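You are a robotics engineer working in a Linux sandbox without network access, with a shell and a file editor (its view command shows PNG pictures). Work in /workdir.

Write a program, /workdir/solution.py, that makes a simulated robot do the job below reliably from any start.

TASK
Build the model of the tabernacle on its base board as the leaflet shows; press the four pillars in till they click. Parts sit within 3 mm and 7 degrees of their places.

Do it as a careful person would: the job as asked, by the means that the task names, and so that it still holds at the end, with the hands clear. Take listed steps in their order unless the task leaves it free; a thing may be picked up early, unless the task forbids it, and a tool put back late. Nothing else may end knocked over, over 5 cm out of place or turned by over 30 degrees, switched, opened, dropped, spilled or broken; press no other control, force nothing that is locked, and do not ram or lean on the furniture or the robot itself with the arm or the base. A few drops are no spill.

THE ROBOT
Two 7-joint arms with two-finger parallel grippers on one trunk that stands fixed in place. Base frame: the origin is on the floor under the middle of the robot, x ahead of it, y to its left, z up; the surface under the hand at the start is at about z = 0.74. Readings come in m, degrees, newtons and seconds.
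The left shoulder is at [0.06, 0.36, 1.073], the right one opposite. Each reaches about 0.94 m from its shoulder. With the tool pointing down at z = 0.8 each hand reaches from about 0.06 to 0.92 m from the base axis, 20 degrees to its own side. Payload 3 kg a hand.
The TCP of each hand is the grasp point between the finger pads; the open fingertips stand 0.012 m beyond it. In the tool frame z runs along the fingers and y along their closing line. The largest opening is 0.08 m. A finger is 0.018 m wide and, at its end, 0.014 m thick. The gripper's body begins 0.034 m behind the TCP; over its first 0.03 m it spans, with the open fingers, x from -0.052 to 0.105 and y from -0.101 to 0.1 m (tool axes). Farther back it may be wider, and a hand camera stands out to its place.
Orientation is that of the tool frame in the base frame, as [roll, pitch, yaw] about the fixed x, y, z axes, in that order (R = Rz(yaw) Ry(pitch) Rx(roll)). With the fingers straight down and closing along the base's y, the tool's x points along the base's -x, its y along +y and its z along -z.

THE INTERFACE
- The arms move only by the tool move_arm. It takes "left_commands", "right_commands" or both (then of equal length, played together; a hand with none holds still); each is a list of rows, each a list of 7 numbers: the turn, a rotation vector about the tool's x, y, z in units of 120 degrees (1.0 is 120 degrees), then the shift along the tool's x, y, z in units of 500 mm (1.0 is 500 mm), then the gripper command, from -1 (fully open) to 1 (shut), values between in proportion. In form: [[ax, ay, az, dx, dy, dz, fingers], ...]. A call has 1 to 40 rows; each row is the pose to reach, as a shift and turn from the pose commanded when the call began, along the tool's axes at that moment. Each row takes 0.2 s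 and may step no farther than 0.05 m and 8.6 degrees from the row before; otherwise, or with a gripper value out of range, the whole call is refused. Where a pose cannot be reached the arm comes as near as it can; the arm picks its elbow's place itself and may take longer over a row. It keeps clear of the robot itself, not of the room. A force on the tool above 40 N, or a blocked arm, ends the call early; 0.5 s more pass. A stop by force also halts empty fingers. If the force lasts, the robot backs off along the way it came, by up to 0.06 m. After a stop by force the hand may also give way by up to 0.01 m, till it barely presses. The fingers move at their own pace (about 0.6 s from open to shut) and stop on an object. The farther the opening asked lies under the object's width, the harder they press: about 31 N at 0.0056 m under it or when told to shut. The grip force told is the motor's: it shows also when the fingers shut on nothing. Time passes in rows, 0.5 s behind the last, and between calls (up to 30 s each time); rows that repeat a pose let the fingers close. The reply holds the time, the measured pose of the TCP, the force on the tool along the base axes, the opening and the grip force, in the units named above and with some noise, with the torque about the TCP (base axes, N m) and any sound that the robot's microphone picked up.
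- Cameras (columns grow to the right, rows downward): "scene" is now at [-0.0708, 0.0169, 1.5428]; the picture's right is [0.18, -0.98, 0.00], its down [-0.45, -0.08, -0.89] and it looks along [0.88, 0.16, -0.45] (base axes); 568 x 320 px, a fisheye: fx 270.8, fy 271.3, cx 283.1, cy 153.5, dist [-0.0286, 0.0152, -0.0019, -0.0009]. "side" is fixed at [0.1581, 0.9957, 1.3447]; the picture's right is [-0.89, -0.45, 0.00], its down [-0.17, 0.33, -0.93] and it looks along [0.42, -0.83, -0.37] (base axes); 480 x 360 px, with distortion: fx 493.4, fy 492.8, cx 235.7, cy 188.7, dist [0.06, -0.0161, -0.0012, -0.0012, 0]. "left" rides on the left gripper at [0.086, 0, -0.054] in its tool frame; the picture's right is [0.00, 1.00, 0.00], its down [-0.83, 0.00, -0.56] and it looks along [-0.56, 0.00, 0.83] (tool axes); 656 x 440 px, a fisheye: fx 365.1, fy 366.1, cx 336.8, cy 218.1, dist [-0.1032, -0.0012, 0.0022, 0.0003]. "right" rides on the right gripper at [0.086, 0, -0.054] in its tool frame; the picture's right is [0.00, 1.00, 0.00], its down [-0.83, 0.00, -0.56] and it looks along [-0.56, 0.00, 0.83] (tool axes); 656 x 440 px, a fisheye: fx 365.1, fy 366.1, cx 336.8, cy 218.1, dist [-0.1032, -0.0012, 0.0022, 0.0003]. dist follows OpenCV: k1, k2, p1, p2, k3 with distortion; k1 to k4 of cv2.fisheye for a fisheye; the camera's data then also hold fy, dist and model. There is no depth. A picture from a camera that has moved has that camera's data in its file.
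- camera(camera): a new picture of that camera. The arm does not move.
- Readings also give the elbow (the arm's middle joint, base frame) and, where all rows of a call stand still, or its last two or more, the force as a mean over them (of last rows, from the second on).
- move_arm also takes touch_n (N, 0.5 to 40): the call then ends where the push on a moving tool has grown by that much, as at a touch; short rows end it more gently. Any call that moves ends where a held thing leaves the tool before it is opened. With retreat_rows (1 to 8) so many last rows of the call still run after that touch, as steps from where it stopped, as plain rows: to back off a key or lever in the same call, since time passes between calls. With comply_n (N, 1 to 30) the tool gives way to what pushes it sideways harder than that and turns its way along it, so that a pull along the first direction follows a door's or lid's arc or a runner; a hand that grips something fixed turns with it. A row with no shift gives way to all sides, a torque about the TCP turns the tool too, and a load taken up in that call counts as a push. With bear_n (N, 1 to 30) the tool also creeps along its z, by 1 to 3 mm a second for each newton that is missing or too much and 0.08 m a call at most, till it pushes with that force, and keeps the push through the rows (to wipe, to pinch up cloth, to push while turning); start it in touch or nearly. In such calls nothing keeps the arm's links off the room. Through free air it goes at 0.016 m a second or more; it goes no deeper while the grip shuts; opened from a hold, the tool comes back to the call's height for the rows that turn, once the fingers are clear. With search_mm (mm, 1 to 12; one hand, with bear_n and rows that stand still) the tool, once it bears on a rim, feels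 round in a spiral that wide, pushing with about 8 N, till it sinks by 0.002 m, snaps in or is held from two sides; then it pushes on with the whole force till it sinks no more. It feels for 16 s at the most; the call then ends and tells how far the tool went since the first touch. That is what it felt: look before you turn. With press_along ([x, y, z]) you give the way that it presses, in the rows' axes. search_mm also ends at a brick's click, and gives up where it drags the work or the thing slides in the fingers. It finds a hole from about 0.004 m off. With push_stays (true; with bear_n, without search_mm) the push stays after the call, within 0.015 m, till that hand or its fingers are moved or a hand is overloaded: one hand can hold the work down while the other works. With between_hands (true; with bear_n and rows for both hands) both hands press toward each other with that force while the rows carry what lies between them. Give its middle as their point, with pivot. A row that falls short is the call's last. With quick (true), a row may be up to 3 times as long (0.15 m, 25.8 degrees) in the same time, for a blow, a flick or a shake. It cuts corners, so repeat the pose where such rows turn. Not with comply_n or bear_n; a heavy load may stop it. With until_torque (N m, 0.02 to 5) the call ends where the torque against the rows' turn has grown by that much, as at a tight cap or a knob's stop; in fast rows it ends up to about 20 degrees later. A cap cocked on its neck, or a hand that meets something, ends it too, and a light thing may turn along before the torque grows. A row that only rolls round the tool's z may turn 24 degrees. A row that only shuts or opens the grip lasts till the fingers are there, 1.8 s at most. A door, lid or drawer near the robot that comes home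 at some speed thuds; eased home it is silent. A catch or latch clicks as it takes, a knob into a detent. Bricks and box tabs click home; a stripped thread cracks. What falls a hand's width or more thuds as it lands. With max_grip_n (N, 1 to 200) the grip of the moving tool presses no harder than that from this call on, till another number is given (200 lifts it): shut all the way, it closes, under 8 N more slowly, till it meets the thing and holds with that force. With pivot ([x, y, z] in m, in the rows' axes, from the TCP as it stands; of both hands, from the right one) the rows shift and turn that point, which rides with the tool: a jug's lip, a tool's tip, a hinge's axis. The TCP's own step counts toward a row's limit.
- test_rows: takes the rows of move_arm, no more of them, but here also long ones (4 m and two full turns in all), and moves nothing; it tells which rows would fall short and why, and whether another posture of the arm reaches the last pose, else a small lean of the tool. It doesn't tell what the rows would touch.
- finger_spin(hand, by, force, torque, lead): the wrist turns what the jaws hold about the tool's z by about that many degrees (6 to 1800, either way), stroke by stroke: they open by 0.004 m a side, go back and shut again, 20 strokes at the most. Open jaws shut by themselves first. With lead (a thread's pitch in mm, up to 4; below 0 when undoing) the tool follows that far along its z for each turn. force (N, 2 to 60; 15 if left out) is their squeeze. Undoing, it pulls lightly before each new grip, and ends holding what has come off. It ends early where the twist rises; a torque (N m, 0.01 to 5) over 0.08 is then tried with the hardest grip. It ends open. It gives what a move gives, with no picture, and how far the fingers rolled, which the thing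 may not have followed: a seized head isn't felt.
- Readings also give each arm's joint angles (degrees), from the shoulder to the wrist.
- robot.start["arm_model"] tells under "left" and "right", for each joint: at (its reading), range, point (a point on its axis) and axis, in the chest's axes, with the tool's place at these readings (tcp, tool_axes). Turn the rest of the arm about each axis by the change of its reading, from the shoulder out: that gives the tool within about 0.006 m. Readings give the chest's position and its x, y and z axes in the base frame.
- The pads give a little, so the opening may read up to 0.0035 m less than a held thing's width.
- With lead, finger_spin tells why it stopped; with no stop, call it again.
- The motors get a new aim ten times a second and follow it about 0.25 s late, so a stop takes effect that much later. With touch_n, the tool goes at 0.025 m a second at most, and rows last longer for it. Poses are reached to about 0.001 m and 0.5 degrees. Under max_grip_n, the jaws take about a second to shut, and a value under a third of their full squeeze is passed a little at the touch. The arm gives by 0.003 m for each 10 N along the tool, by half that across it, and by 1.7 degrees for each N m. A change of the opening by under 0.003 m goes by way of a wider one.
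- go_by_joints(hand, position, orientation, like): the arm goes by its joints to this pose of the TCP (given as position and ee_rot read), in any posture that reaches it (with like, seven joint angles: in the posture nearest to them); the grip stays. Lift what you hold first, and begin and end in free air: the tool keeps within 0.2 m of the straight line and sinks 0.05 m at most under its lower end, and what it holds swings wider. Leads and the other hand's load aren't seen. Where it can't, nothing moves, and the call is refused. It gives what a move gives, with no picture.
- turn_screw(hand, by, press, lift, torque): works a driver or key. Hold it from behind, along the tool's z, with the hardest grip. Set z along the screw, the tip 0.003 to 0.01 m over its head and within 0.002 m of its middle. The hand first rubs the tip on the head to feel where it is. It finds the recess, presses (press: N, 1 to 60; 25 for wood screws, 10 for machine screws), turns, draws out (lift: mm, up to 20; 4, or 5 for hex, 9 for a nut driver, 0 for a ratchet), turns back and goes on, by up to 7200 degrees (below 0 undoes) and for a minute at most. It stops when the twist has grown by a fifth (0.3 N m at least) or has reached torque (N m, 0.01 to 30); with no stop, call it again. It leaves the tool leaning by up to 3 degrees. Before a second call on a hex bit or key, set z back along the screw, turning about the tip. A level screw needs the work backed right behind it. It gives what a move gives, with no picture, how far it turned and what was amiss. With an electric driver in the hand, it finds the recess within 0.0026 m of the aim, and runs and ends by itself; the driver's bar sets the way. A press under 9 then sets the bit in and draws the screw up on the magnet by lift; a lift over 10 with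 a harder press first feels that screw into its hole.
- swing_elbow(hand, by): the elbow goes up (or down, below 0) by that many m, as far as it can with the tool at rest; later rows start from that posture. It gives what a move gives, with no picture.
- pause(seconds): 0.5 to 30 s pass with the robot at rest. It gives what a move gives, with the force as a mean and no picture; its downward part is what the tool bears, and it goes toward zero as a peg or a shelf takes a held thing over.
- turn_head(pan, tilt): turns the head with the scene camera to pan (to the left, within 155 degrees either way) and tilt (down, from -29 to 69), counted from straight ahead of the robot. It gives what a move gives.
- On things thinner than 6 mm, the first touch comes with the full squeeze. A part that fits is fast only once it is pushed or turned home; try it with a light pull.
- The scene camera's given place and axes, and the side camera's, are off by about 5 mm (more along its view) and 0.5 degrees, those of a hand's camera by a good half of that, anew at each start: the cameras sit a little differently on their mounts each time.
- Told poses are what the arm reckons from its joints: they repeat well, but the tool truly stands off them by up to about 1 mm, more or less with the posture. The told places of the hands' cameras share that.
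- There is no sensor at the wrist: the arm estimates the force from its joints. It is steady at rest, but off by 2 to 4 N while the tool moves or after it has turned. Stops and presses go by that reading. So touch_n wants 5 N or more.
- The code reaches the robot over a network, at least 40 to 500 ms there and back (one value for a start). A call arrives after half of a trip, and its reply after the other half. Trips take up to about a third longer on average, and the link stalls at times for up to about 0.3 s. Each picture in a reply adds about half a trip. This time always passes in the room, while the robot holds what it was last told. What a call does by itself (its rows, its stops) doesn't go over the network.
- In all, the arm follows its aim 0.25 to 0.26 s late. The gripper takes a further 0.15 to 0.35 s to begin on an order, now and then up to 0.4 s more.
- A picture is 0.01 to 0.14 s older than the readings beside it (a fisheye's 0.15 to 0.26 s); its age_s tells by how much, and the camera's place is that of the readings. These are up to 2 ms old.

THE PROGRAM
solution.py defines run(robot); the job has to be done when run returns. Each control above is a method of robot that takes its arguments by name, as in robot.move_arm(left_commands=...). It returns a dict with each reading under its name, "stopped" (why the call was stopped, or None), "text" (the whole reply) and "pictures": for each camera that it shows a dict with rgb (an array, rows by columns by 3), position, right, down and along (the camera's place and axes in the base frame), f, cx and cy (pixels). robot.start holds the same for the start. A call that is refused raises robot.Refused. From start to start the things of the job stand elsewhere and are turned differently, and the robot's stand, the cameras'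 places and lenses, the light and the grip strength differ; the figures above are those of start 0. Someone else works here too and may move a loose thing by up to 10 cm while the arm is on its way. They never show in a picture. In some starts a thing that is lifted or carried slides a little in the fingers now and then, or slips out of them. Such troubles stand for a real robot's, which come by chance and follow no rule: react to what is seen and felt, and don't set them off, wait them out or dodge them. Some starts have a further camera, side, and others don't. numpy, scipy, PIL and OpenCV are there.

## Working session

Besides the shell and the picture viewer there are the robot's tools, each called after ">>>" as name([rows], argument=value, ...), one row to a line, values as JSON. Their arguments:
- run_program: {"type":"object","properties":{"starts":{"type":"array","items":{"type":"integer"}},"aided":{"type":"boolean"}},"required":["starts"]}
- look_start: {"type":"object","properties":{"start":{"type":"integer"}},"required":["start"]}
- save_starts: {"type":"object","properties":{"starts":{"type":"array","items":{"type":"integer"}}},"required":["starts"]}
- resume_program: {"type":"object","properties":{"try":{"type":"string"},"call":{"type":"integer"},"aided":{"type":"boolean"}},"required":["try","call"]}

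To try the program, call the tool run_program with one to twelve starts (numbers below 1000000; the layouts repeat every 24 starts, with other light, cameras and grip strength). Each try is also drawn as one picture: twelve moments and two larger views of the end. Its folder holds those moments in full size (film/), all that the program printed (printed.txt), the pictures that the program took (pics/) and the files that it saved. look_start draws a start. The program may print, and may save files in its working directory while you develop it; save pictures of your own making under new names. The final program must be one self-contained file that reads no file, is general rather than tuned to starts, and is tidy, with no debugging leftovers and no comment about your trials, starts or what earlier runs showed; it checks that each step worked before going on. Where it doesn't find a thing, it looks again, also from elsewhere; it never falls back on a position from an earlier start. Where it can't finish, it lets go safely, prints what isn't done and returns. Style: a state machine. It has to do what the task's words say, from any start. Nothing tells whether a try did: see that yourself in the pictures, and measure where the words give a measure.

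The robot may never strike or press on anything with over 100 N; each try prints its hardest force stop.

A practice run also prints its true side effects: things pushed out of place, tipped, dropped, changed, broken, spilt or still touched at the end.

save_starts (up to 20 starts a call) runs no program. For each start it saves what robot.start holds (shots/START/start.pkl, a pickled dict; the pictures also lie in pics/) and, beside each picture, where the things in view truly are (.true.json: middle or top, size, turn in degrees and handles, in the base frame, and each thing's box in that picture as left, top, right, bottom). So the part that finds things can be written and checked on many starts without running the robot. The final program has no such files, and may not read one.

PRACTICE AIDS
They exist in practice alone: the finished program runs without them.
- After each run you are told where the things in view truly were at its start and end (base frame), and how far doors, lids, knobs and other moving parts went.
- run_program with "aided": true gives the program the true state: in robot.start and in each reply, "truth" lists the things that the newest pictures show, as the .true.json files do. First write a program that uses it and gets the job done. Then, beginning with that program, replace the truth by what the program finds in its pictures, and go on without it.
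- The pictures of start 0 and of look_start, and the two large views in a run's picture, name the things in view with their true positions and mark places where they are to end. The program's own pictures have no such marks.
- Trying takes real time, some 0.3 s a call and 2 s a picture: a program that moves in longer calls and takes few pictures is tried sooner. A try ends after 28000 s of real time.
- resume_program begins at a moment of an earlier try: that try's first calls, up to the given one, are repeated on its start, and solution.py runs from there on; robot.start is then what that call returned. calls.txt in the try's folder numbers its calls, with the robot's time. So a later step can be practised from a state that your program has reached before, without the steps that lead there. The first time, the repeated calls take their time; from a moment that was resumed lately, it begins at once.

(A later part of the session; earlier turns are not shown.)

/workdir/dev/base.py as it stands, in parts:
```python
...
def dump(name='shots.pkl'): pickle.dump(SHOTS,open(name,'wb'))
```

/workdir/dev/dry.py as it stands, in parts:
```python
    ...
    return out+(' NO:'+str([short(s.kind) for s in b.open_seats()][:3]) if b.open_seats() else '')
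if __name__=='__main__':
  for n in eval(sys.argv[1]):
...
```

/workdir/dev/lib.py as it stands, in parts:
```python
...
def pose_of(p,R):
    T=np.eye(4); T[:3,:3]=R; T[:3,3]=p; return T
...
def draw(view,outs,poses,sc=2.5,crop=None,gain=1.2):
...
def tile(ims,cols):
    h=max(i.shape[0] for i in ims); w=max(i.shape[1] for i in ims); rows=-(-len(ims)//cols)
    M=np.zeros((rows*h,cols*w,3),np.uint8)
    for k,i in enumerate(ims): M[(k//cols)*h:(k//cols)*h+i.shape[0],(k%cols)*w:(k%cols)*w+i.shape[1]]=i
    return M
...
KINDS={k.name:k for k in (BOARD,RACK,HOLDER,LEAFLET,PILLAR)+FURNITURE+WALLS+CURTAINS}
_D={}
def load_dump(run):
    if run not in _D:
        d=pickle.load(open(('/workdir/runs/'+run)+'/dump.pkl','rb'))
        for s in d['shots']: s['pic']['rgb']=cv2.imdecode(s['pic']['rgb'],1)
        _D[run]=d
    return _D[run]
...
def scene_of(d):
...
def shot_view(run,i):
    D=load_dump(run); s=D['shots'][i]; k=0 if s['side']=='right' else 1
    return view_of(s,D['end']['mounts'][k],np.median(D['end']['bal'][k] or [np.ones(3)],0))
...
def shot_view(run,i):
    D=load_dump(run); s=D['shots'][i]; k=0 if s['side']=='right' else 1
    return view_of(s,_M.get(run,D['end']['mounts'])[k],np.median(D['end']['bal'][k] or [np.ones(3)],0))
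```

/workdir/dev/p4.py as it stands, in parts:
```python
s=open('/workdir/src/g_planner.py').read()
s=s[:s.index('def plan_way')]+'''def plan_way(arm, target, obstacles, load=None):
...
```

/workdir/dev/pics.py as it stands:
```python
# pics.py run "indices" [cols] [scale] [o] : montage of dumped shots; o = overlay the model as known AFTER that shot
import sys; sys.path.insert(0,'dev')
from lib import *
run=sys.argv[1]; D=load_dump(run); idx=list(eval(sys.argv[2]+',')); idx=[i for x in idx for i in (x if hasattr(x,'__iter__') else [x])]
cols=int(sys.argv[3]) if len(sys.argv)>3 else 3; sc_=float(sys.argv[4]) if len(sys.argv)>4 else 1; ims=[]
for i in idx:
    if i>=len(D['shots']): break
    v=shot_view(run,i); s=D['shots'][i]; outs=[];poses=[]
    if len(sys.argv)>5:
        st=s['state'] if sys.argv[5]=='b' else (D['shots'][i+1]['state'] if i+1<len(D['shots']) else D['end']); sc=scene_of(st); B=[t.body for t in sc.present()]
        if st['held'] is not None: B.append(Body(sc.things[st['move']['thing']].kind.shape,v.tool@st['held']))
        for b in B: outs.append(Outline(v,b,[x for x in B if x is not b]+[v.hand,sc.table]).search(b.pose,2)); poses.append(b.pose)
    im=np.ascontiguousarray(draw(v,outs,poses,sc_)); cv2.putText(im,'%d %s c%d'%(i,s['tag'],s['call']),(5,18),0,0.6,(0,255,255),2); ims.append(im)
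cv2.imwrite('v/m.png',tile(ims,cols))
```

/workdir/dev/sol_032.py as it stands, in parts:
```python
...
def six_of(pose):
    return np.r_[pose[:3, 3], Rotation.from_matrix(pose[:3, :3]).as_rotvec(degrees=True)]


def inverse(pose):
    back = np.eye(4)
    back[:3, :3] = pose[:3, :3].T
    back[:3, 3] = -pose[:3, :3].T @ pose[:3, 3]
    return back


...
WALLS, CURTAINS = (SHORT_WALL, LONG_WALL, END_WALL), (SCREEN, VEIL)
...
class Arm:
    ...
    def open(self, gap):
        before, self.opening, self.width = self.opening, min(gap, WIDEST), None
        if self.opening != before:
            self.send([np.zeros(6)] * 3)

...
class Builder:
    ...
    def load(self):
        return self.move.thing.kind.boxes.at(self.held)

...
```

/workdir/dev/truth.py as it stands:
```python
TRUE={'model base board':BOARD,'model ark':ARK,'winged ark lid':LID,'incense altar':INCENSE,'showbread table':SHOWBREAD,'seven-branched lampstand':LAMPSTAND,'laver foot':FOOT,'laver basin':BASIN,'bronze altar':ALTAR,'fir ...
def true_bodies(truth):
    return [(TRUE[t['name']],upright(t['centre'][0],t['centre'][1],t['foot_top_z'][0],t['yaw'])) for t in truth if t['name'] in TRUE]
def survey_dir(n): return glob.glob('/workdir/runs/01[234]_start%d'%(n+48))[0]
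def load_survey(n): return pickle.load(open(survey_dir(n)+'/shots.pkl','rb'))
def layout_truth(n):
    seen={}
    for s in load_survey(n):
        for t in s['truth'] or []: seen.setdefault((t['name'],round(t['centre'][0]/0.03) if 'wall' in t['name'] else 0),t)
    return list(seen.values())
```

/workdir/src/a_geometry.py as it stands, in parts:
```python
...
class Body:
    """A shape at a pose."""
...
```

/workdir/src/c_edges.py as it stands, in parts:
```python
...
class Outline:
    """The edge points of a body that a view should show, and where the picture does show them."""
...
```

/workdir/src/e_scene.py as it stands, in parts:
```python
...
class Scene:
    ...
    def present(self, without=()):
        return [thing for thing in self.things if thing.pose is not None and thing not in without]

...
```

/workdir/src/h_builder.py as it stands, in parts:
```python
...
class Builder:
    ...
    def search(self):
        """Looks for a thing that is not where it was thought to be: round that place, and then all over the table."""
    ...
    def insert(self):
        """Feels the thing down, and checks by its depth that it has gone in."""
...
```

View /workdir/v/m.png

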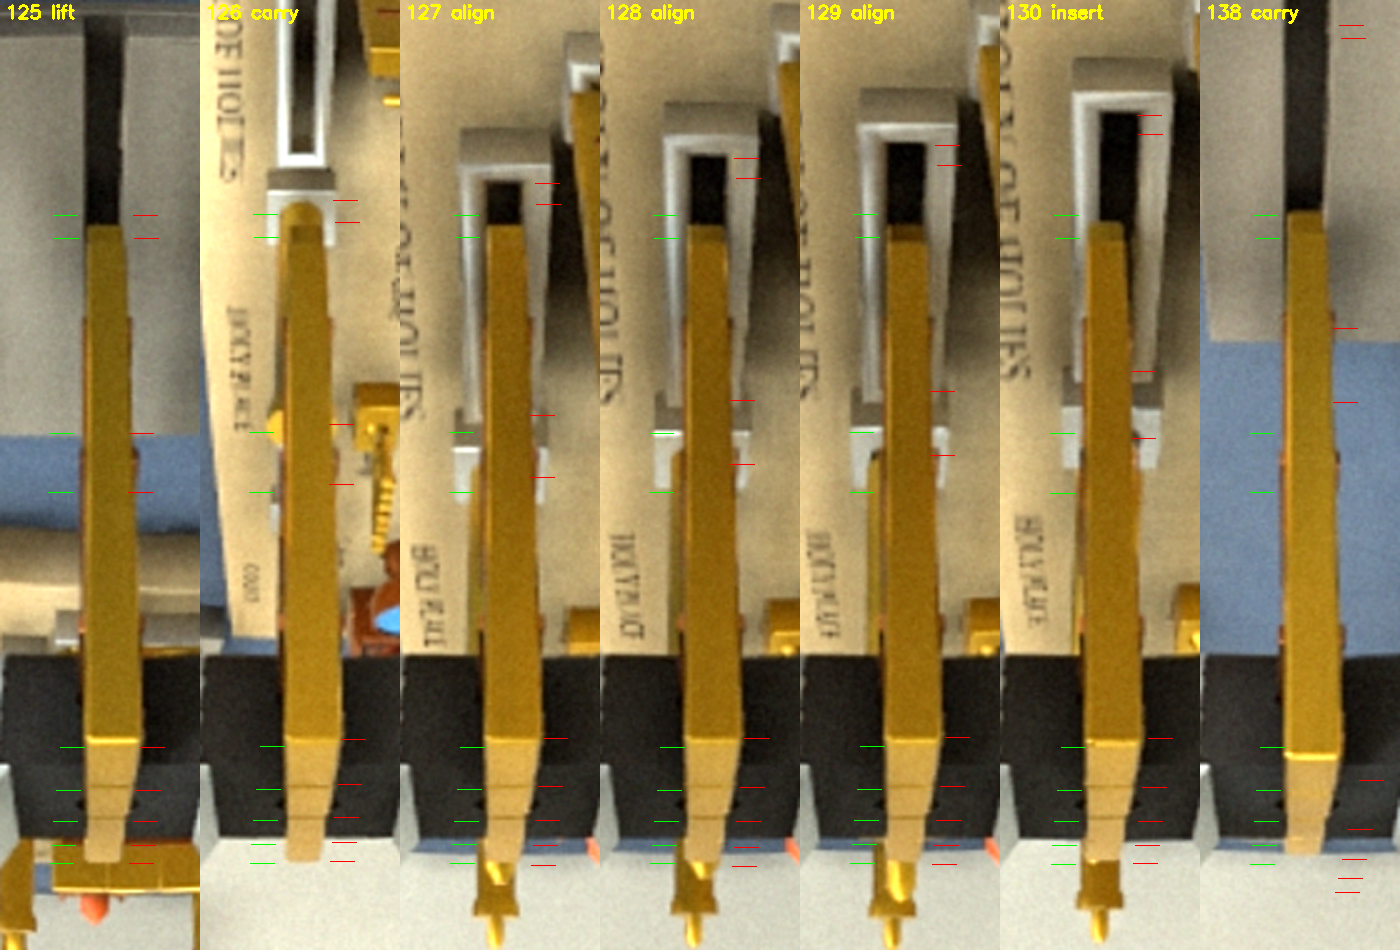

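```bash
cd /workdir; python3 dev/lg.py 032_start123 690 2000 s | cut -c1-500; python3 dev/lg.py 032_start123 985 1030 f | grep -A3 INSPECT | cut -c1-1500;  python3 dev/lg.py 032_start124 225 520 s | cut -c1-700; python3 dev/lg.py 032_start129 400 700 s | cut -c1-700
```

```text
 [0.7 2. 6.] [0.7 -0.1 5.9] [-0.4 0 5.8] [0.2 -1.6 7.7] [0.2 1.1 12.1] [0.9 -1.3 7.2] [-0.7 1.2 12.2] [-0.1 -1.5 3.8]
796 left end wall seat cost 0.1 slant 0 [-0.1 -0.3 12.7] [0.7 -0.3 1.9]
833 left short wall seat cost 0.0 slant 0 [0.9 0 13.1] [0.2 0 0.5]
867 left long wall seat cost 1.1 slant 5 [0.5 -0.7 13.7] [0.7 0.1 0.6]
904 left red screen seat cost 7.4 slant 30 !!SETBACK the red screen does not stand as it was seen
910 left purple veil seat cost 4.0 slant 10 [0.3 0 15.4] [0.1 0.2 10.3]
942 left red screen seat cost 4.6 slant 30 [-0.4 -0.6 15.2] [0.5 -0.1 9.6]
976 left panel rack SLIDE cost 2.7 slant 0 INSPECT995 !!SETBACK the long wall is not seen in its seat SEARCH1009
1025 right long wall seat cost 2.3 slant 10 [0.3 0.1 13.1] [0.2 0.7 6.4] [0.3 -0.6 6.1] [0.2 0.5 6.] [1. -0.1 6.] [-0.3 0.1 5.9] [0.3 -2.6 7.5] [0.5 2.5 6.5] [0.9 -0.8 7.2] [-0.4 1.9 7.] [-0.4 -1.1 6.5] [1. 0.7 8.] !!SETBACK a move ended early: the long wall does not go in RECOVER1159 [0.4 -0.5 13.2] [0.1 0.2 8.7] [0.4 -0.4 8.7] [-0.2 1. 10] [0.6 0.5 4.8] [-0.1 -0.4 4.8] [0.5 -2.1 4.8] <call 1231 heard: pop> [0.5 2.1 4.4] [0.7 -1.5 3.8] <call 1255 touch heard: snap> INSPECT1256 !!SETBACK the lon
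1281 right long wall seat cost 1.3 slant 11 <call 1296 heard: pop> [0.4 -0.2 12.8] [-0.1 -0.6 0.6] <call 1326 touch heard: snap> INSPECT1327
INSPECT 995 |p175 |p176 |p177 B r5 q0.77 [-0.3 -1.3 0.5] [0.2 -0.1 -0.2] n1011; short wall r2 q0.72 [-0.5 -0.9 0.1] [0.1 0.1 0.3] n100; long wall r2 q0.33 [-0.1 -0.6 0] [0.1 -0.2 0.2] n146; long wall r4 q0.87 [5.8 -0.6 3.5] [0.6 -5.9 -0.1] n177; SETBACK the long wall is not seen in its seat;
SEARCH 1009 |p178 |p179 |p180 |p181 |p182 locate share 0.29; locate share 0.16; locate share 0.03; locate share 0.29; locate share 0.22; locate share 0.16; locate share 0.02; locate share 0.23; long wall hand r3 q0.29 [0.8 1.5 1.3] [1. -3.6 2.3] n284; long wall hand r2 q0.34 [-0.8 1.7 0.9] [0.6 -0.5 1.6] n208; long wall hand r5 q0.34 [0.7 4.8 1.1] [1.1 -3.6 2.4] n292; long wall hand r3 q0.37 [-3.1 2.4 1.5] [1.6 2.4 2.2] n245; long wall hand r2 q0.34 [-2. 1.7 1.4] [1.4 1.1 1.7] n213; long wall hand r5 q0.42 [-2.7 -1.2 1.2] [1.2 1.9 2.2] n250; long wall hand r3 q0.45 [-1.7 -0.5 0.3] [1.8 1.5 -0.1] n265; long wall hand r2 q0.43 [-1.3 0.2 0.2] [1.2 1. -0.2] n208; long wall hand r5 q0.47 [-1.9 -0.8 0.5] [2.1 1.5 0.1] n258; long wall hand r3 q0.50 [-1.9 -1.4 2.5] [2.9 1.1 2.1] n228; long wall hand r2 q0.41 [-1.8 0.7 1.6] [1.2 1.4 1.6] n231; long wall hand r5 q0.50 [-1.7 -1.4 2.7] [2.9 0.7 2.1] n233; long wall hand r3 q0.51 [-2.7 -1.5 2.7] [3.2 2.3 2.] n250; long wall hand r2 q0.42 [-2.9 -0.9 1.7] [1.4 2.7 1.8] n258; long wall hand r5 q0.54 [-4.6 -1.5 2.9] [3.3 5.2 2.] n227; long wall hand r3 q0.21 [-0.6 -1.3 -1.9] [-1.9 5.2 -2.4] n176; long wall hand r2 q0.18 [-0.4 -1.2 -0.4] [-0.4 1.5 -0.2] n194; long wall hand r5 q0.25 [1.4 -1.3 0.1] [-0.7 8.2 -7.5] n275; long wall hand r3 q0.29 [-1.6 2.1 1.4] [-0.2 3. 0.8] n201; long wall hand r2 q0.28 [-1. -0.8 -0.4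] [0.5 1.8 1.1] n201; long wall hand r5 q0.29 [-2.2 1.2 1.4] [-4.1 6.3 2.3] n252;
CHOOSE 1025 => right long wall seat cost 2.3 slant 10 open 5/26 at [791.7 -91.2 762.2] to [798.1 -94.2 760.5] (0s);
APPROACH 1025 |p183 long wall hand r5 q0.80 [0.6 -0.1 0.1] [-3.4 -0.7 0.4] n87;

233 right ark seat cost 1.6 slant 15 [0.2 0.2 6.2] [0.8 0.2 2.9] [-0.4 1.1 6.9] [-0.2 0.5 7.1] [0.7 -0.5 2.7] [0.9 0 2.7] [1.4 0.2 2.9] [0.9 0.4 2.6] [-0.3 -1.5 6.6] [0.2 0.2 6.4] [-0.2 0.8 6.1] [1.3 -0.6 2.8] [0.9 0.7 5.8] [-0.8 -0.8 2.4] !!SETBACK a move ended early: the ark does not go in RECOVER345 [0 -0.4 6.7] [1.1 -0.1 2.7] [0.4 0.8 6.] [1. -0.5 2.5] [0.1 0.2 2.3] [1.2 0.2 2.2] [0.1 2.2 7.3] [-0.1 0.1 6.3] [-0.1 -1.2 2.4] [-0.3 1.4 6.] [0.5 -0.4 2.] [0.9 1.5 6.1] [0 -0.6 2.] !!SETBACK a move ended early: the ark does not go in RECOVER446 [0.5 0.5 2.8]
459 right ark seat cost 0.1 slant 5 [0.1 -0.6 6.3] [0.5 1. -0.1]
488 right lampstand ASIDE cost 6.5 slant 0 [0 0.4 0.8]
514 right lampstand seat cost 0.0 slant 0
 [0.3 -0.3 10.1] [0.2 0.2 7.] [0.3 -0.9 7.5] [0.5 0.5 7.5] [1.2 0.1 7.3] [-0.7 -0.3 7.1] [0.2 -1.9 6.] [0.8 2. 7.] [1.3 -1.4 6.3] [0 1.6 7.] [0.4 -1.1 6.5] [0.5 1.9 7.] !!SETBACK a move ended early: the fire grate does not go in RECOVER528 [0.7 0.4 10.3] [0.3 -0.3 6.9] [1. -1.6 6.4] [0.6 0.9 7.1] [1.3 -0.2 6.7] [-0.4 0.6 7.3] [0 -2.2 6.8] [0 2. 7.2] [1. -1.4 6.2] [-0.6 1.9 6.9] [-0.5 -1.5 5.8] [1.6 1.1 6.6] !!SETBACK a move ended early: the fire grate does not go in RECOVER628 [1.1 0.7 -0.7]
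642 right fire grate seat cost 0.6 slant 0 [0.2 -0.3 10.3] [0.5 0.4 1.5]
672 right laver basin seat cost 0.0 slant 0 [0.8 0 9.3] [0.3 0.1 0.7]
```

```bash
cd /workdir; python3 dev/lg.py 032_start123 640 796 f | cut -c1-330 | grep -v "^ALIGN [0-9]* |p[0-9]* B r2 q0.[0-9]* \[[^]]*\] \[[^]]*\] n[0-9]*; $" | sed 's/B r2 [^;]*;//g' | head -40; python3 dev/lg.py 032_start124 233 275 f | sed 's/B r2 [^;]*;//g'| cut -c1-520; python3 dev/lg.py 032_start129 395 445 f | sed 's/B r2 [^;]*;//g'| cut -c1-620
```

```text
GRASP 644 |p110 panel rack r2 q0.79 [0.5 -0.4 0] [0 0 -0.2] n251; long wall r2 q0.71 [0.7 0.2 -0.3] [0 0 0] n119; shut 4.6 for 4.5;
LIFT 652 |p111 panel rack hand r4 q0.82 [0.1 -0.3 -0.1] [0 0 -0.1] n261; panel rack hand r4 q0.10 [2.5 0.6 0.5] [-0.5 -1.4 -0.5] n253;
CARRY 655 |p112  planks x -5.1 z 4.2 tilt 4.0 share 0.82;
ALIGN 661 feel -> [-0.3 0.3 12.8] F [0.1 0 0.1] gap 4.6; |p113  planks x -0.7 z 0.5 tilt 0.5 share 1.00;
INSERT 665 feel -> [0.7 -0.8 9.8] F [-0.5 -0.5 -0.4] gap 4.6; |p114  planks x 0.0 z 0.2 tilt 0.0 share 0.00;
ALIGN 673 |p115  planks x 2.0 z 2.5 tilt -1.5 share 1.00; feel -> [0.4 -0.1 13.8] F [-0.1 1.1 1.4] gap 4.6; |p116  planks x 0.4 z -1.2 tilt 0.0 share 0.90;
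INSERT 680 feel -> [0.2 -0.3 6.3] F [1.2 2.2 1.5] gap 4.6; |p117  planks x 0.0 z 0.0 tilt 0.0 share 0.00;
ALIGN 690 |p118  planks x 0.0 z -0.5 tilt 0.0 share 0.00;
INSERT 693 feel -> [0.7 2. 6.] F [-0.6 -0.9 1.] gap 4.6; |p119  planks x 0.0 z 0.0 tilt 0.0 share 0.00;
ALIGN 703 |p120  planks x -0.7 z 0.3 tilt 0.5 share 0.00;
INSERT 706 feel -> [0.7 -0.1 5.9] F [-0.8 2.7 1.8] gap 4.6; |p121  planks x -0.2 z -0.0 tilt 0.0 share 0.10;
ALIGN 714 |p122  planks x 0.0 z 0.0 tilt 0.0 share 0.00;
INSERT 717 feel -> [-0.4 0 5.8] F [1. 3.3 -0.1] gap 4.6; |p123  planks x 0.0 z 0.2 tilt 0.0 share 0.00;
ALIGN 728 |p124  planks x -0.0 z -0.8 tilt 0.0 share 0.00;
INSERT 731 feel -> [0.2 -1.6 7.7] F [-0.1 4.3 0.1] gap 4.6; |p125  planks x 0.0 z 0.0 tilt 0.0 share 0.00;
ALIGN 739 |p126  planks x 0.0 z 0.0 tilt 0.0 share 0.00; |p127  planks x -0.7 z -0.5 tilt 0.5 share 0.00;
INSERT 745 feel -> [0.2 1.1 12.1] F [2.3 0.5 1.4] gap 4.6; |p128  planks x 0.0 z 0.2 tilt 0.0 share 0.00;
ALIGN 752 |p129  planks x -1.3 z -0.5 tilt 1.0 share 0.10; |p130  planks x -0.5 z -0.5 tilt 0.5 share 0.00;
INSERT 758 feel -> [0.9 -1.3 7.2] F [-1.4 3. 0.9] gap 4.6; |p131  planks x 5.6 z -12.0 tilt 0.0 share 0.50;
ALIGN 770 |p132  planks x 0.0 z 0.0 tilt 0.0 share 0.00;
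INSERT 773 feel -> [-0.7 1.2 12.2] F [3. 0 0.2] gap 4.6; |p133  planks x -0.5 z 0.5 tilt 0.5 share 0.90;
ALIGN 781 |p134  planks x -6.3 z -6.8 tilt 4.0 share 1.00; |p135  planks x 0.0 z 0.0 tilt 0.0 share 0.00;
INSERT 787 feel -> [-0.1 -1.5 3.8] F [2. -0.3 0] gap 4.6; |p136  planks x -6.4 z -6.1 tilt 3.5 share 1.00;
RELEASE 792
CHECK 794 |p137  long wall r2 q0.64 [0 0.2 0] [-0.1 0 0.3] n26;
CHOOSE 796 => left end wall seat cost 0.1 slant 0 open 5/26 at [693.2 192.4 745.2] to [755.9 58.7 760.1] (0s);
APPROACH 796 |p138 panel rack r5 q0.81 [0.9 -0.1 0.1] [0.1 -0.1 -0.1] n350; end wall r2 q0.77 [1.7 0.1 -0.2] [0.1 0 0.2] n114; end wall r2 q0.09 [0.5 0 0] [0.3 0 -0.1] n120; end wall r2 q0.15 [0.3 1. -0.1] [0.1 0 -0.9] n134;

CHOOSE 233 => right ark seat cost 1.6 slant 15 open 18/40 at [622. -260 740] to [749.9 -30.8 755.5] (0s);
APPROACH 233 |p46 locate share 0.57; ark r2 q0.76 [0.3 0.7 0.1] [0 0 0.3] n173;
GRASP 239 |p47 ark r2 q0.63 [0.1 0.4 0.2] [0 0 0.2] n190; shut 17.6 for 18.0;
LIFT 245
CARRY 245 |p48  ark hand r2 q0.58 [0.7 -0.1 0.3] [0 0 0] n127; ark hand r4 q0.63 [-1. 0 3.3] [0 -2.7 0] n140; ark hand r4 q0.64 [0 0 -0.3] [0 -2.7 -0.1] n140; ark hand r4 q0.64 [1. 0 -4.] [0 -2.7 -0.1] n140; ark hand r4 q0.37 [1.7 -0.1 -3.5] [0.1 2.7 -0.1] n132;
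ALIGN 251 feel -> [0.2 0.2 6.2] F [0.1 2.6 -0.1] gap 17.2; |p49  ark hand r2 q0.57 [0.6 0.2 0.6] [-0.1 -0.1 0.1] n121; ark hand r4 q0.62 [0.6 0.2 1.6] [-0.1 -2.8 0] n126; ark hand r4 q0.59 [1.6 0.2 -2.] [-0.1 -3.5 -0.1] n110; ark hand r4 q0.53 [-2.4 0.2 -3.5] [-0.1 9.1 0] n147; ark hand r4 q0.30 [5.8 0.1 -3.3] [0 3. 0] n144;
INSERT 255 feel -> [0.8 0.2 2.9] F [1.2 0.3 0] gap 17.2;
ALIGN 260 |p50  ark hand r2 q0.58 [0.5 0.2 0.6] [-0.1 0 0.1] n124; ark hand r4 q0.63 [-0.8 0.2 2.9] [-0.1 -2.6 -0.1] n125; ark hand r4 q0.58 [-0.2 0.1 -0.3] [-0.1 -2.4 -0.1] n109; ark hand r4 q0.52 [-2.7 0.2 -3.4] [-0.2 9. 0] n145; ark hand r4 q0.33 [5. -0.2 -1.2] [0.1 1.7 0.1] n145;
INSERT 263 feel -> [-0.4 1.1 6.9] F [-1.6 -1.4 0.1] gap 17.2;
ALIGN 267 feel -> [-0.2 0.5 7.1] F [1. -1. 2.7] gap 17.2; |p51  ark hand r2 q0.56 [0.5 0.2 0.6] [-0.1 0 0.1] n124; ark hand r4 q0.60 [-0.2 0.2 2.1] [-0.1 -2.2 0] n124; ark hand r4 q0.59 [-0.3 0.1 -0.3] [0 -2.5 -0.1] n110; ark hand r4 q0.60 [0.2 0.1 -4.1] [0 -1.5 -0.1] n123; ark hand r4 q0.36 [3.1 0 -4.7] [0 3.3 0.1] n137;
INSERT 271 feel -> [0.7 -0.5 2.7] F [-0.5 0.5 -0.1] gap 17.2;

CHECK 395 |p68  lampstand r2 q0.84 [0.3 -0.4 0.1] [0.1 0 0.3] n127;
CHOOSE 397 => right fire grate seat cost 4.0 slant 15 open 16/38 at [850 -529. 740] to [754.9 -309. 776.9] (0s);
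APPROACH 397 |p69 locate share 0.39; fire grate r2 q0.66 [0.4 1.6 0.4] [0 0 2.1] n109;
GRASP 403 |p70 fire grate r2 q0.54 [0 -0.4 -0.2] [0 0 -0.7] n75; fire grate r1 q0.54 [0 -0.9 -0.2] [0 0 -1.2] n73; fire grate r4 q0.53 [0 -0.3 -0.2] [0 0 -0.3] n74; shut 15.7 for 16.2;
LIFT 411
CARRY 411 |p71  bronze altar r2 q0.81 [-0.4 0.4 0] [0.1 0 0] n153; fire grate hand r2 q0.43 [0.3 -0.1 0.1] [0 0.1 0] n84; fire grate hand r4 q0.44 [-0.1 0.1 0.8] [0.1 -2.6 -0.1] n83; fire grate hand r4 q0.44 [-1.5 -0.1 -2.5] [0.1 -3.7 -0.1] n85; fire grate hand r4 q0.19 [-2.2 0.1 0] [0 -2.6 0] n96; fire grate hand r4 q0.13 [-0.4 0.3 1.2] [-0.1 -6.5 0] n139;
ALIGN 417 feel -> [0.3 -0.3 10.1] F [-0.3 -0.2 0.3] gap 15.7; |p72  bronze altar r2 q0.85 [-0.2 0.1 0] [0.1 0 -0.2] n119; fire grate hand r2 q0.41 [0.2 0 0.2] [0 0.1 0] n70; fire grate hand r4 q0.45 [1.3 -0.4 -0.8] [0.1 1.8 -0.1] n72; fire grate hand r4 q0.45 [-1.5 0 -2.9] [0.1 -1.2 -0.1] n70; fire grate hand r4 q0.29 [-0.6 0.4 -1.8] [-0.1 0.5 0] n69; fire grate hand r4 q0.16 [-0.1 0.1 -1.] [0 3.4 0] n61;
INSERT 421 feel -> [0.2 0.2 7.] F [-0.9 -1.2 0.1] gap 15.7;
ALIGN 427 |p73  bronze altar r2 q0.84 [-0.4 0.3 0] [-0.1 0.1 1.] n115; fire grate hand r2 q0.41 [0.2 -0.1 0.3] [0.1 0 0] n72; fire grate hand r4 q0.40 [0.2 -0.2 0.1] [0.1 0.5 -0.1] n73; fire grate hand r4 q0.49 [-1.5 -0.1 -2.6] [0.1 -3.2 -0.1] n73; fire grate hand r4 q0.27 [-1.3 0.4 -0.9] [-0.1 0.7 0] n68; fire grate hand r4 q0.12 [1.6 0 -2.7] [0 3.8 0] n93;
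INSERT 430 feel -> [0.3 -0.9 7.5] F [-0.9 0.4 0.2] gap 15.7;
ALIGN 439 |p74  bronze altar r2 q0.84 [-0.2 0.2 0] [-0.2 0 0.8] n120; fire grate hand r2 q0.40 [0 -0.1 0] [0.1 0 0] n66; fire grate hand r4 q0.42 [0.5 -0.3 -0.5] [0.1 2.6 -0.1] n69; fire grate hand r4 q0.39 [-1.3 -0.2 -3.7] [0.1 0.2 -0.1] n67; fire grate hand r4 q0.25 [0.5 0.3 -1.7] [-0.1 1.6 0.1] n61; fire grate hand r4 q0.15 [-0.2 0.1 -1.7] [0 4.4 0] n59;
INSERT 442 feel -> [0.5 0.5 7.5] F [-0.4 -1.3 2.1] gap 15.7;
```

```bash
cd /workdir; cat > dev/crop.py <<'E'
# crop.py run "indices" x0 y0 x1 y1 scale cols [o]
import sys; sys.path.insert(0,'dev')
from lib import *
ims=[]; crop=tuple(map(int,sys.argv[2:6])); sc_=float(sys.argv[6])
for run,idx in eval(sys.argv[1]):
    D=load_dump(run)
    for i in idx:
        v=shot_view(run,i); s=D['shots'][i]; outs=[];poses=[]
        if len(sys.argv)>8:
            st=D['shots'][i+1]['state'] if i+1<len(D['shots']) else D['end']; sc=scene_of(st); B=[t.body for t in sc.present()]; n=0
            if st['held'] is not None: B.append(Body(sc.things[st['move']['thing']].kind.shape,v.tool@st['held'])); n=len(B)-1
            for b in B[n:]: outs.append(Outline(v,b,[x for x in B if x is not b]+[v.hand,sc.table]).search(b.pose,2)); poses.append(b.pose)
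        im=np.ascontiguousarray(draw(v,outs,poses,sc_,crop,1.5)); cv2.putText(im,'%d %s'%(i,s['tag']),(5,18),0,0.6,(0,255,255),2); ims.append(im)
cv2.imwrite('v/m.png',tile(ims,int(sys.argv[7])))
E
python3 dev/crop.py "[('032_start124',[47,49,50]),('032_start129',[70,71,72])]" 250 170 420 400 2.6 3 o; cp v/m.png v/m2.png; python3 dev/pics.py 032_start123 "110,111,112,113,114,116" 3 0.8
```

```text
(no output)
```

View /workdir/v/m2.png

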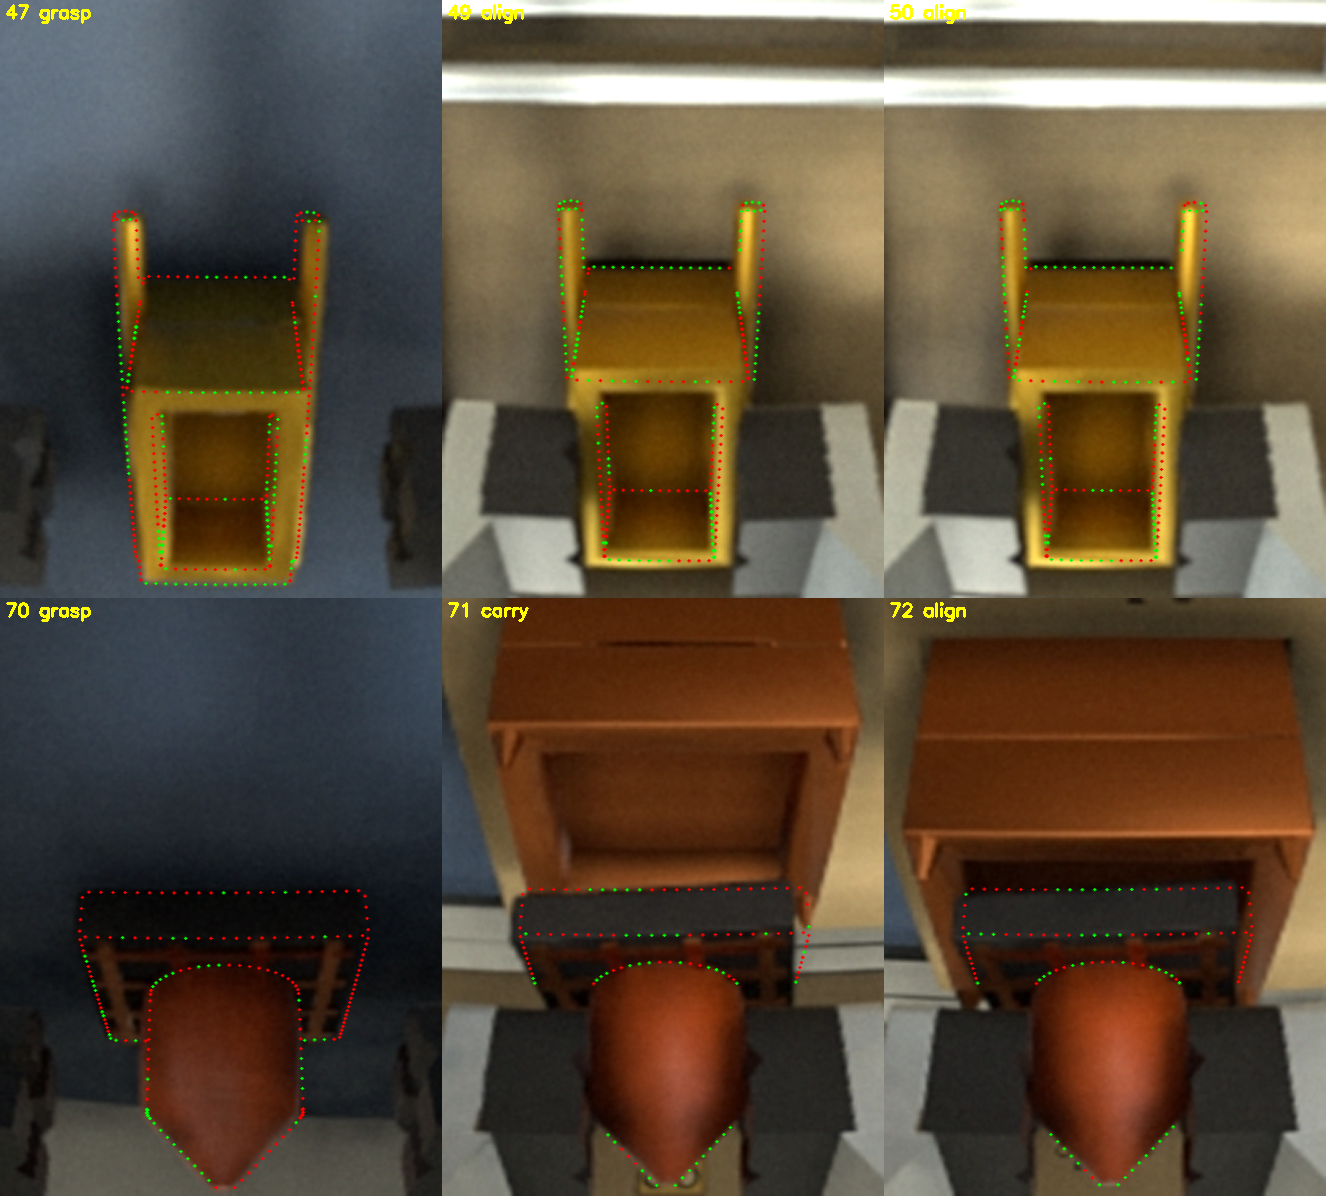

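View /workdir/v/m.png

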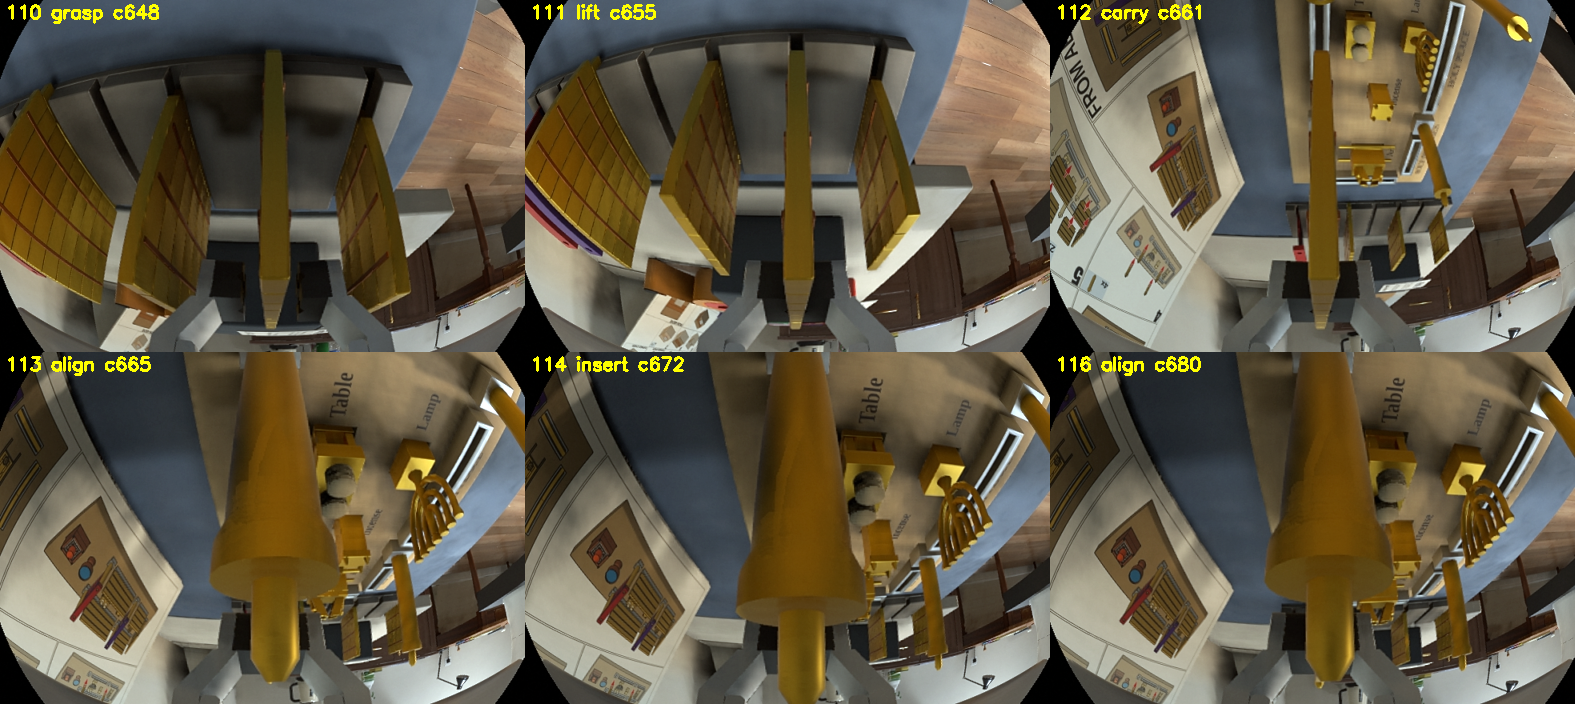

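```bash
cd /workdir; export OMP_NUM_THREADS=1 OPENBLAS_NUM_THREADS=1
cat > dev/t41.py <<'E'
# collects wall holds
import sys; sys.path.insert(0,'dev')
from lib import *
import lib
k=int(sys.argv[1]); holds=[]
for run in sorted(os.path.basename(r) for r in glob.glob('runs/028_*')+glob.glob('runs/032_*'))[1:][k::2]:
    D=load_dump(run); S=D['shots']; cur=None
    for i,s in enumerate(S[:-1]):
        st=s['state']
        if not st['move']: continue
        kind=KINDS[st['things'][st['move']['thing']][0]]
        if kind not in WALLS: continue
        if s['tag']=='grasp': cur=dict(run=run,kind=kind.name,side=s['side'],grip=st['move']['grip'],looks=[],truth=None); holds.append(cur)
        if s['tag'] in('grasp','lift','carry','align','insert'):
            j=0 if s['side']=='right' else 1
            cur['looks'].append(dict(i=i,shot={q:s[q] for q in('side','pic','p','R','gap','tag')},mount=D['end']['mounts'][j],bal=np.median(D['end']['bal'][j],0),state=dict(S[i+1]['state'],things=[t if n!=st['move']['thing'] else (t[0],None,None,None,None,0) for n,t in enumerate(S[i+1]['state']['things'])]),held=S[i+1]['state']['held']))
            if s['tag']=='insert' and S[i+1]['tag']=='check' and abs(st['move']['goal'][2,3]-0.76)<0.003:
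                cur['truth']=inverse(pose_of(s['p'],s['R']))@S[i+1]['state']['move']['goal']
    lib._D.clear()
holds=[h for h in holds if len(h['looks'])>1]
for h in holds: h['looks']=h['looks'][:9]+h['looks'][9:][-3:]
pickle.dump(holds,open('dev/walls%d.pkl'%k,'wb')); print(len(holds),sum(len(h['looks']) for h in holds))
E
python3 dev/t41.py 0 & python3 dev/t41.py 1; wait
cat > dev/t42.py <<'E'
import sys; sys.path.insert(0,'dev')
from lib import *
H=pickle.load(open('dev/walls0.pkl','rb'))+pickle.load(open('dev/walls1.pkl','rb'))
H.sort(key=lambda h:h['run'])
def dev_of(h,P):
    # deviation from nominal of the bottom centre: along (toward the camera +), z, tilt
    N=inverse(h['grip']); e=six_of(inverse(N)@P); sg=np.sign(N[0,0]); return np.array([sg*e[0]*1e3,e[2]*1e3,sg*e[4]])
def slant(h): 
    N=inverse(h['grip']); return np.degrees(np.arcsin(N[0,2]))
if __name__=='__main__':
    np.set_printoptions(precision=1)
    for n,h in enumerate(H):
        if h['truth'] is None: continue
        pre=[l for l in h['looks'] if l['shot']['tag']=='align'][0]
        print(n,h['run'][9:],h['side'][0],h['kind'][0],'s%d'%round(slant(h)),'n%d'%sum(l['shot']['tag']=='insert' for l in h['looks']),'T',str(dev_of(h,h['truth'])).replace('  ',' '),'E',str(dev_of(h,pre['held'])).replace('  ',' '),end=' | ' if n%2==0 else '\n')
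E
python3 dev/t42.py
```

```text
44 245
52 277
0 107 l s s-5 n1 T [ 0.4 0.4 -0.2] E [-0.2 0.3 -0. ] | 1 107 r l s-5 n1 T [-0.6 -0.4 -0.1] E [-0.2 0. -0. ]
2 107 l e s0 n1 T [ 0.5 -0.2 0.4] E [ 0.  0.3 -0. ] | 3 107 l s s0 n1 T [-0.2 -0.3 -0.1] E [0. 0.5 0. ]
4 107 l l s0 n3 T [-0.2 -1.4 0.1] E [ 0.2 -0.  0. ] | 5 109 r s s-5 n1 T [-0.2 -0.3 0.1] E [-0.2 -0. -0. ]
6 109 r l s0 n1 T [ 0.1 -0.3 0.1] E [0.2 0. 0. ] | 7 109 l e s0 n1 T [-0.4 -1.2 0.7] E [-0.5 -0.7 0.5]
8 109 l s s0 n1 T [-0.4 -1.5 0.4] E [-0.1 -0.7 0.5] | 9 109 l l s-5 n5 T [ 1.3 -1.1 -0.3] E [ 1.8 0.3 -0. ]
10 110 r s s-5 n1 T [0.1 0.3 0.2] E [-0.5 0.  0.5] | 11 110 r l s0 n1 T [ 0.1 -0.1 0.3] E [0.2 0.2 0. ]
12 110 l e s0 n1 T [-2.6 -1.1 0.3] E [-1.6 -0.3 -0. ] | 13 110 l s s0 n2 T [ 0.4 -1.1 -0.1] E [ 0.8 -0.3 -0. ]
14 110 l l s-5 n5 T [-1.4 -1.1 1.4] E [ 1.4 -0.2 0. ] | 15 111 r s s-5 n1 T [ 0.6 0.1 -0.1] E [-0. -0. -0.]
16 111 r l s0 n1 T [-0.5 -1.3 -0. ] E [-0. -0.3 -0. ] | 17 111 r e s0 n2 T [-0.1 -1.7 0.6] E [ 0.8 -0.5 0. ]
18 111 l s s0 n1 T [ 0.1 -0.2 0. ] E [ 0.  0.2 -0. ] | 19 111 l l s-5 n1 T [ 0.5 -0.9 0.1] E [ 0.2 -0.2 0. ]
20 112 r s s0 n1 T [ 0.5 -0.3 -0. ] E [0.4 0. 0. ] | 21 112 r l s0 n1 T [-0.3 -0.  0.3] E [0.4 0.5 0. ]
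22 112 r e s0 n1 T [ 0.2 -0.6 -0.1] E [-0.4 0.2 0. ] | 23 112 l s s0 n1 T [-0.3 -0.7 -0. ] E [0.4 0.3 0. ]
24 112 r l s-5 n1 T [ 0.3 -1.2 0.2] E [ 1. -0.2 0. ] | 25 113 l s s-5 n4 T [-2.3 -0.9 0.6] E [-1.1 0.3 0.5]
26 113 r l s0 n1 T [-0.2 -0.5 -0.1] E [-0. -0. -0.] | 27 113 l e s0 n1 T [-1.5 -1.3 0.6] E [-1.1 0.3 0.5]
28 113 l s s0 n5 T [-0.1 -0.5 0.1] E [-0.  0.3 0. ] | 29 113 l l s-5 n1 T [ 0.8 -0.7 0.2] E [ 1.2 -0.  0. ]
30 115 r s s-5 n1 T [-0.1 -0.5 -0. ] E [-0.9 0.3 0.5] | 31 115 r l s0 n1 T [-0.5 -0.2 -0. ] E [-0.4 0.3 0. ]
32 115 r e s0 n1 T [-1. -1.5 0. ] E [-0.8 -0.5 -0. ] | 33 115 l s s0 n1 T [ 0.3 -0.1 0.1] E [ 0. 0. -0.]
34 115 l l s-5 n5 T [-1.5 -1.  1. ] E [1. 0.2 0. ] | 35 116 r s s0 n1 T [ 0.  0.3 -0.1] E [-0.  0.3 0. ]
36 116 r l s0 n1 T [-0.7 -0.6 0.1] E [-0.4 -0.5 -0. ] | 37 116 l e s0 n1 T [ 0.4 -1. -0. ] E [ 0.4 -0.5 -0. ]
38 116 l s s0 n1 T [-0.3 -1.4 -0.1] E [ 0.2 -0.3 -0. ] | 39 116 l l s0 n2 T [ 0.4 -1.5 0.1] E [ 1. -0.3 0. ]
40 117 r s s-5 n1 T [-0.1 -0.4 0.1] E [-0. 0. -0.] | 41 117 r l s0 n1 T [-0.8 -1. -0. ] E [-0.6 -0.3 -0. ]
42 117 l e s0 n1 T [-1.5 -0.2 0.3] E [-0.4 0.5 0. ] | 43 117 l s s0 n1 T [ 0.3 -0.5 -0.2] E [ 0. 0. -0.]
44 117 l l s-5 n1 T [ 0.7 -0.6 -0.3] E [0.2 0. 0. ] | 45 120 l s s-5 n1 T [-0.8 -0.8 -0.3] E [-0.8 0.  0. ]
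46 120 r l s0 n1 T [ 0.2 -0.8 0. ] E [ 0.4 -0.3 0. ] | 47 120 l e s0 n1 T [-1.4 -1.1 0.7] E [-0.5 0.  0.5]
48 120 l s s0 n1 T [ 0.4 -0.3 0. ] E [0.6 0.5 0. ] | 49 120 l l s0 n3 T [-0.1 -1.4 0. ] E [ 1.5 0. -0.5]
50 121 r s s-5 n1 T [-0.5 2.  0.2] E [-1.1 1.5 0.5] | 51 121 r l s0 n1 T [ 1. -1.3 -0.5] E [ 1.3 -0.7 -0.5]
52 121 l e s0 n1 T [-1.6 -0.1 -0.2] E [-1.  0.3 -0. ] | 53 121 l s s0 n1 T [-0.1 0.3 0.2] E [-0.2 0.5 -0. ]
54 121 l l s-5 n1 T [ 0.3 -1. -0.1] E [ 0.4 -0.3 -0. ] | 55 122 r s s-15 n1 T [ 0.6 -0.7 -0.1] E [ 0.2 -0.3 -0. ]
56 122 r l s10 n1 T [-2.3 -1.5 0.8] E [-1.3 -1.  0.5] | 57 122 r e s-5 n1 T [ 0.8 0.3 -0.1] E [0.6 0.7 0. ]
59 123 l s s20 n1 T [ 0.4 -1.6 0. ] E [ 0.8 -0.5 0. ]
60 123 r l s-20 n3 T [ 9.6 -4.5 -7.5] E [ 5.7 4.7 -4.5] | 61 123 l e s0 n1 T [-2.6 -0.5 0.6] E [-1.1 1.  0.5]
62 123 l s s0 n1 T [0.1 0.7 0. ] E [-0.6 1. -0. ] | 63 123 l l s-5 n1 T [ -0.1 -11.9 -0. ] E [ -0.4 -11.  0. ]
64 123 r l s-5 n5 T [ 5.1 -2.9 -0.8] E [-1.7 4. -0.5] | 65 123 r l s-5 n1 T [0.8 0.4 0.9] E [1.7 1. 0.5]
66 124 r s s0 n1 T [ 0.5 -0.2 -0.1] E [ 0.4 -0.3 -0. ] | 67 124 r l s0 n1 T [-0.1 0.6 0.1] E [-0.2 0.3 0. ]
68 124 l e s0 n1 T [-1.  0.2 -0.1] E [-0.6 0.3 -0. ] | 69 124 l s s0 n1 T [-0.7 -1.1 0.2] E [ 0. -0.3 -0. ]
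70 124 l l s-5 n3 T [-0.7 -1.  0.9] E [ 1.  0.2 -0. ] | 71 125 r s s0 n1 T [-0.6 -0.4 0.1] E [0. 0.3 0. ]
72 125 r l s-5 n1 T [ 0.2 -0.7 0.2] E [-0. 0. -0.] | 73 125 r e s0 n1 T [-1.2 -2. -0. ] E [-0.4 -1. -0. ]
74 125 l s s0 n1 T [ 0.5 -0.1 -0.1] E [ 0.4 0.5 -0. ] | 75 125 r l s0 n1 T [ 0.1 -1.6 0. ] E [ 0.4 -0.5 0. ]
76 126 l s s-5 n3 T [-1.2 -1.9 0.1] E [ 0.6 -0.5 -0. ] | 77 126 r l s0 n1 T [ 0. -0.3 0. ] E [-0. -0.3 0. ]
78 126 l e s0 n1 T [ 0.3 -1.5 0.1] E [ 1. -0. -0.] | 79 126 l s s0 n1 T [-0.5 0.5 0. ] E [-0.2 0.8 0. ]
80 126 l l s0 n1 T [-0.3 -0.9 0.1] E [-0.2 -0. -0. ] | 81 127 r s s0 n1 T [ 1.2 0.4 -0.1] E [0.6 0.3 0. ]
82 127 r l s0 n1 T [-0.2 0.5 -0. ] E [-0. 1. 0.] | 83 127 r e s0 n2 T [-0. -0.4 0.2] E [0.4 0. 0. ]
84 127 l s s0 n1 T [ 0.5 -1. -0.1] E [ 0.4 -0.2 -0. ] | 85 127 r l s-5 n1 T [ 0.9 -1.2 -0.4] E [ 0.6 -0.3 0. ]
86 128 r s s-5 n1 T [ 0.8 0.3 -0.2] E [0.2 0. 0. ] | 87 128 r l s0 n1 T [-0.9 -0.1 0.1] E [-0.4 0.3 -0. ]
88 128 l e s0 n1 T [-0.6 -0.4 -0.1] E [-0.2 0.3 0. ] | 89 128 l s s0 n1 T [-0.6 -1.9 0.3] E [ 0.6 -0.5 0. ]
90 128 l l s-5 n1 T [-0.3 -1.2 0.3] E [ 0.2 -0.7 0. ] | 91 129 r s s-5 n1 T [ 0. -0. -0.1] E [0.2 0.3 0. ]
92 129 r l s0 n1 T [-1.2 -1.5 0.2] E [-0.4 -0.5 -0. ] | 93 129 r e s0 n1 T [ 0.1 -0.8 0.2] E [ 0.2 -0.3 -0. ]
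94 129 l s s0 n1 T [-0.5 -1.  0.2] E [0.2 0. 0. ] | 95 129 l l s-5 n3 T [-0.9 -1.  0.8] E [ 1.5 -0.2 -0.5]
```

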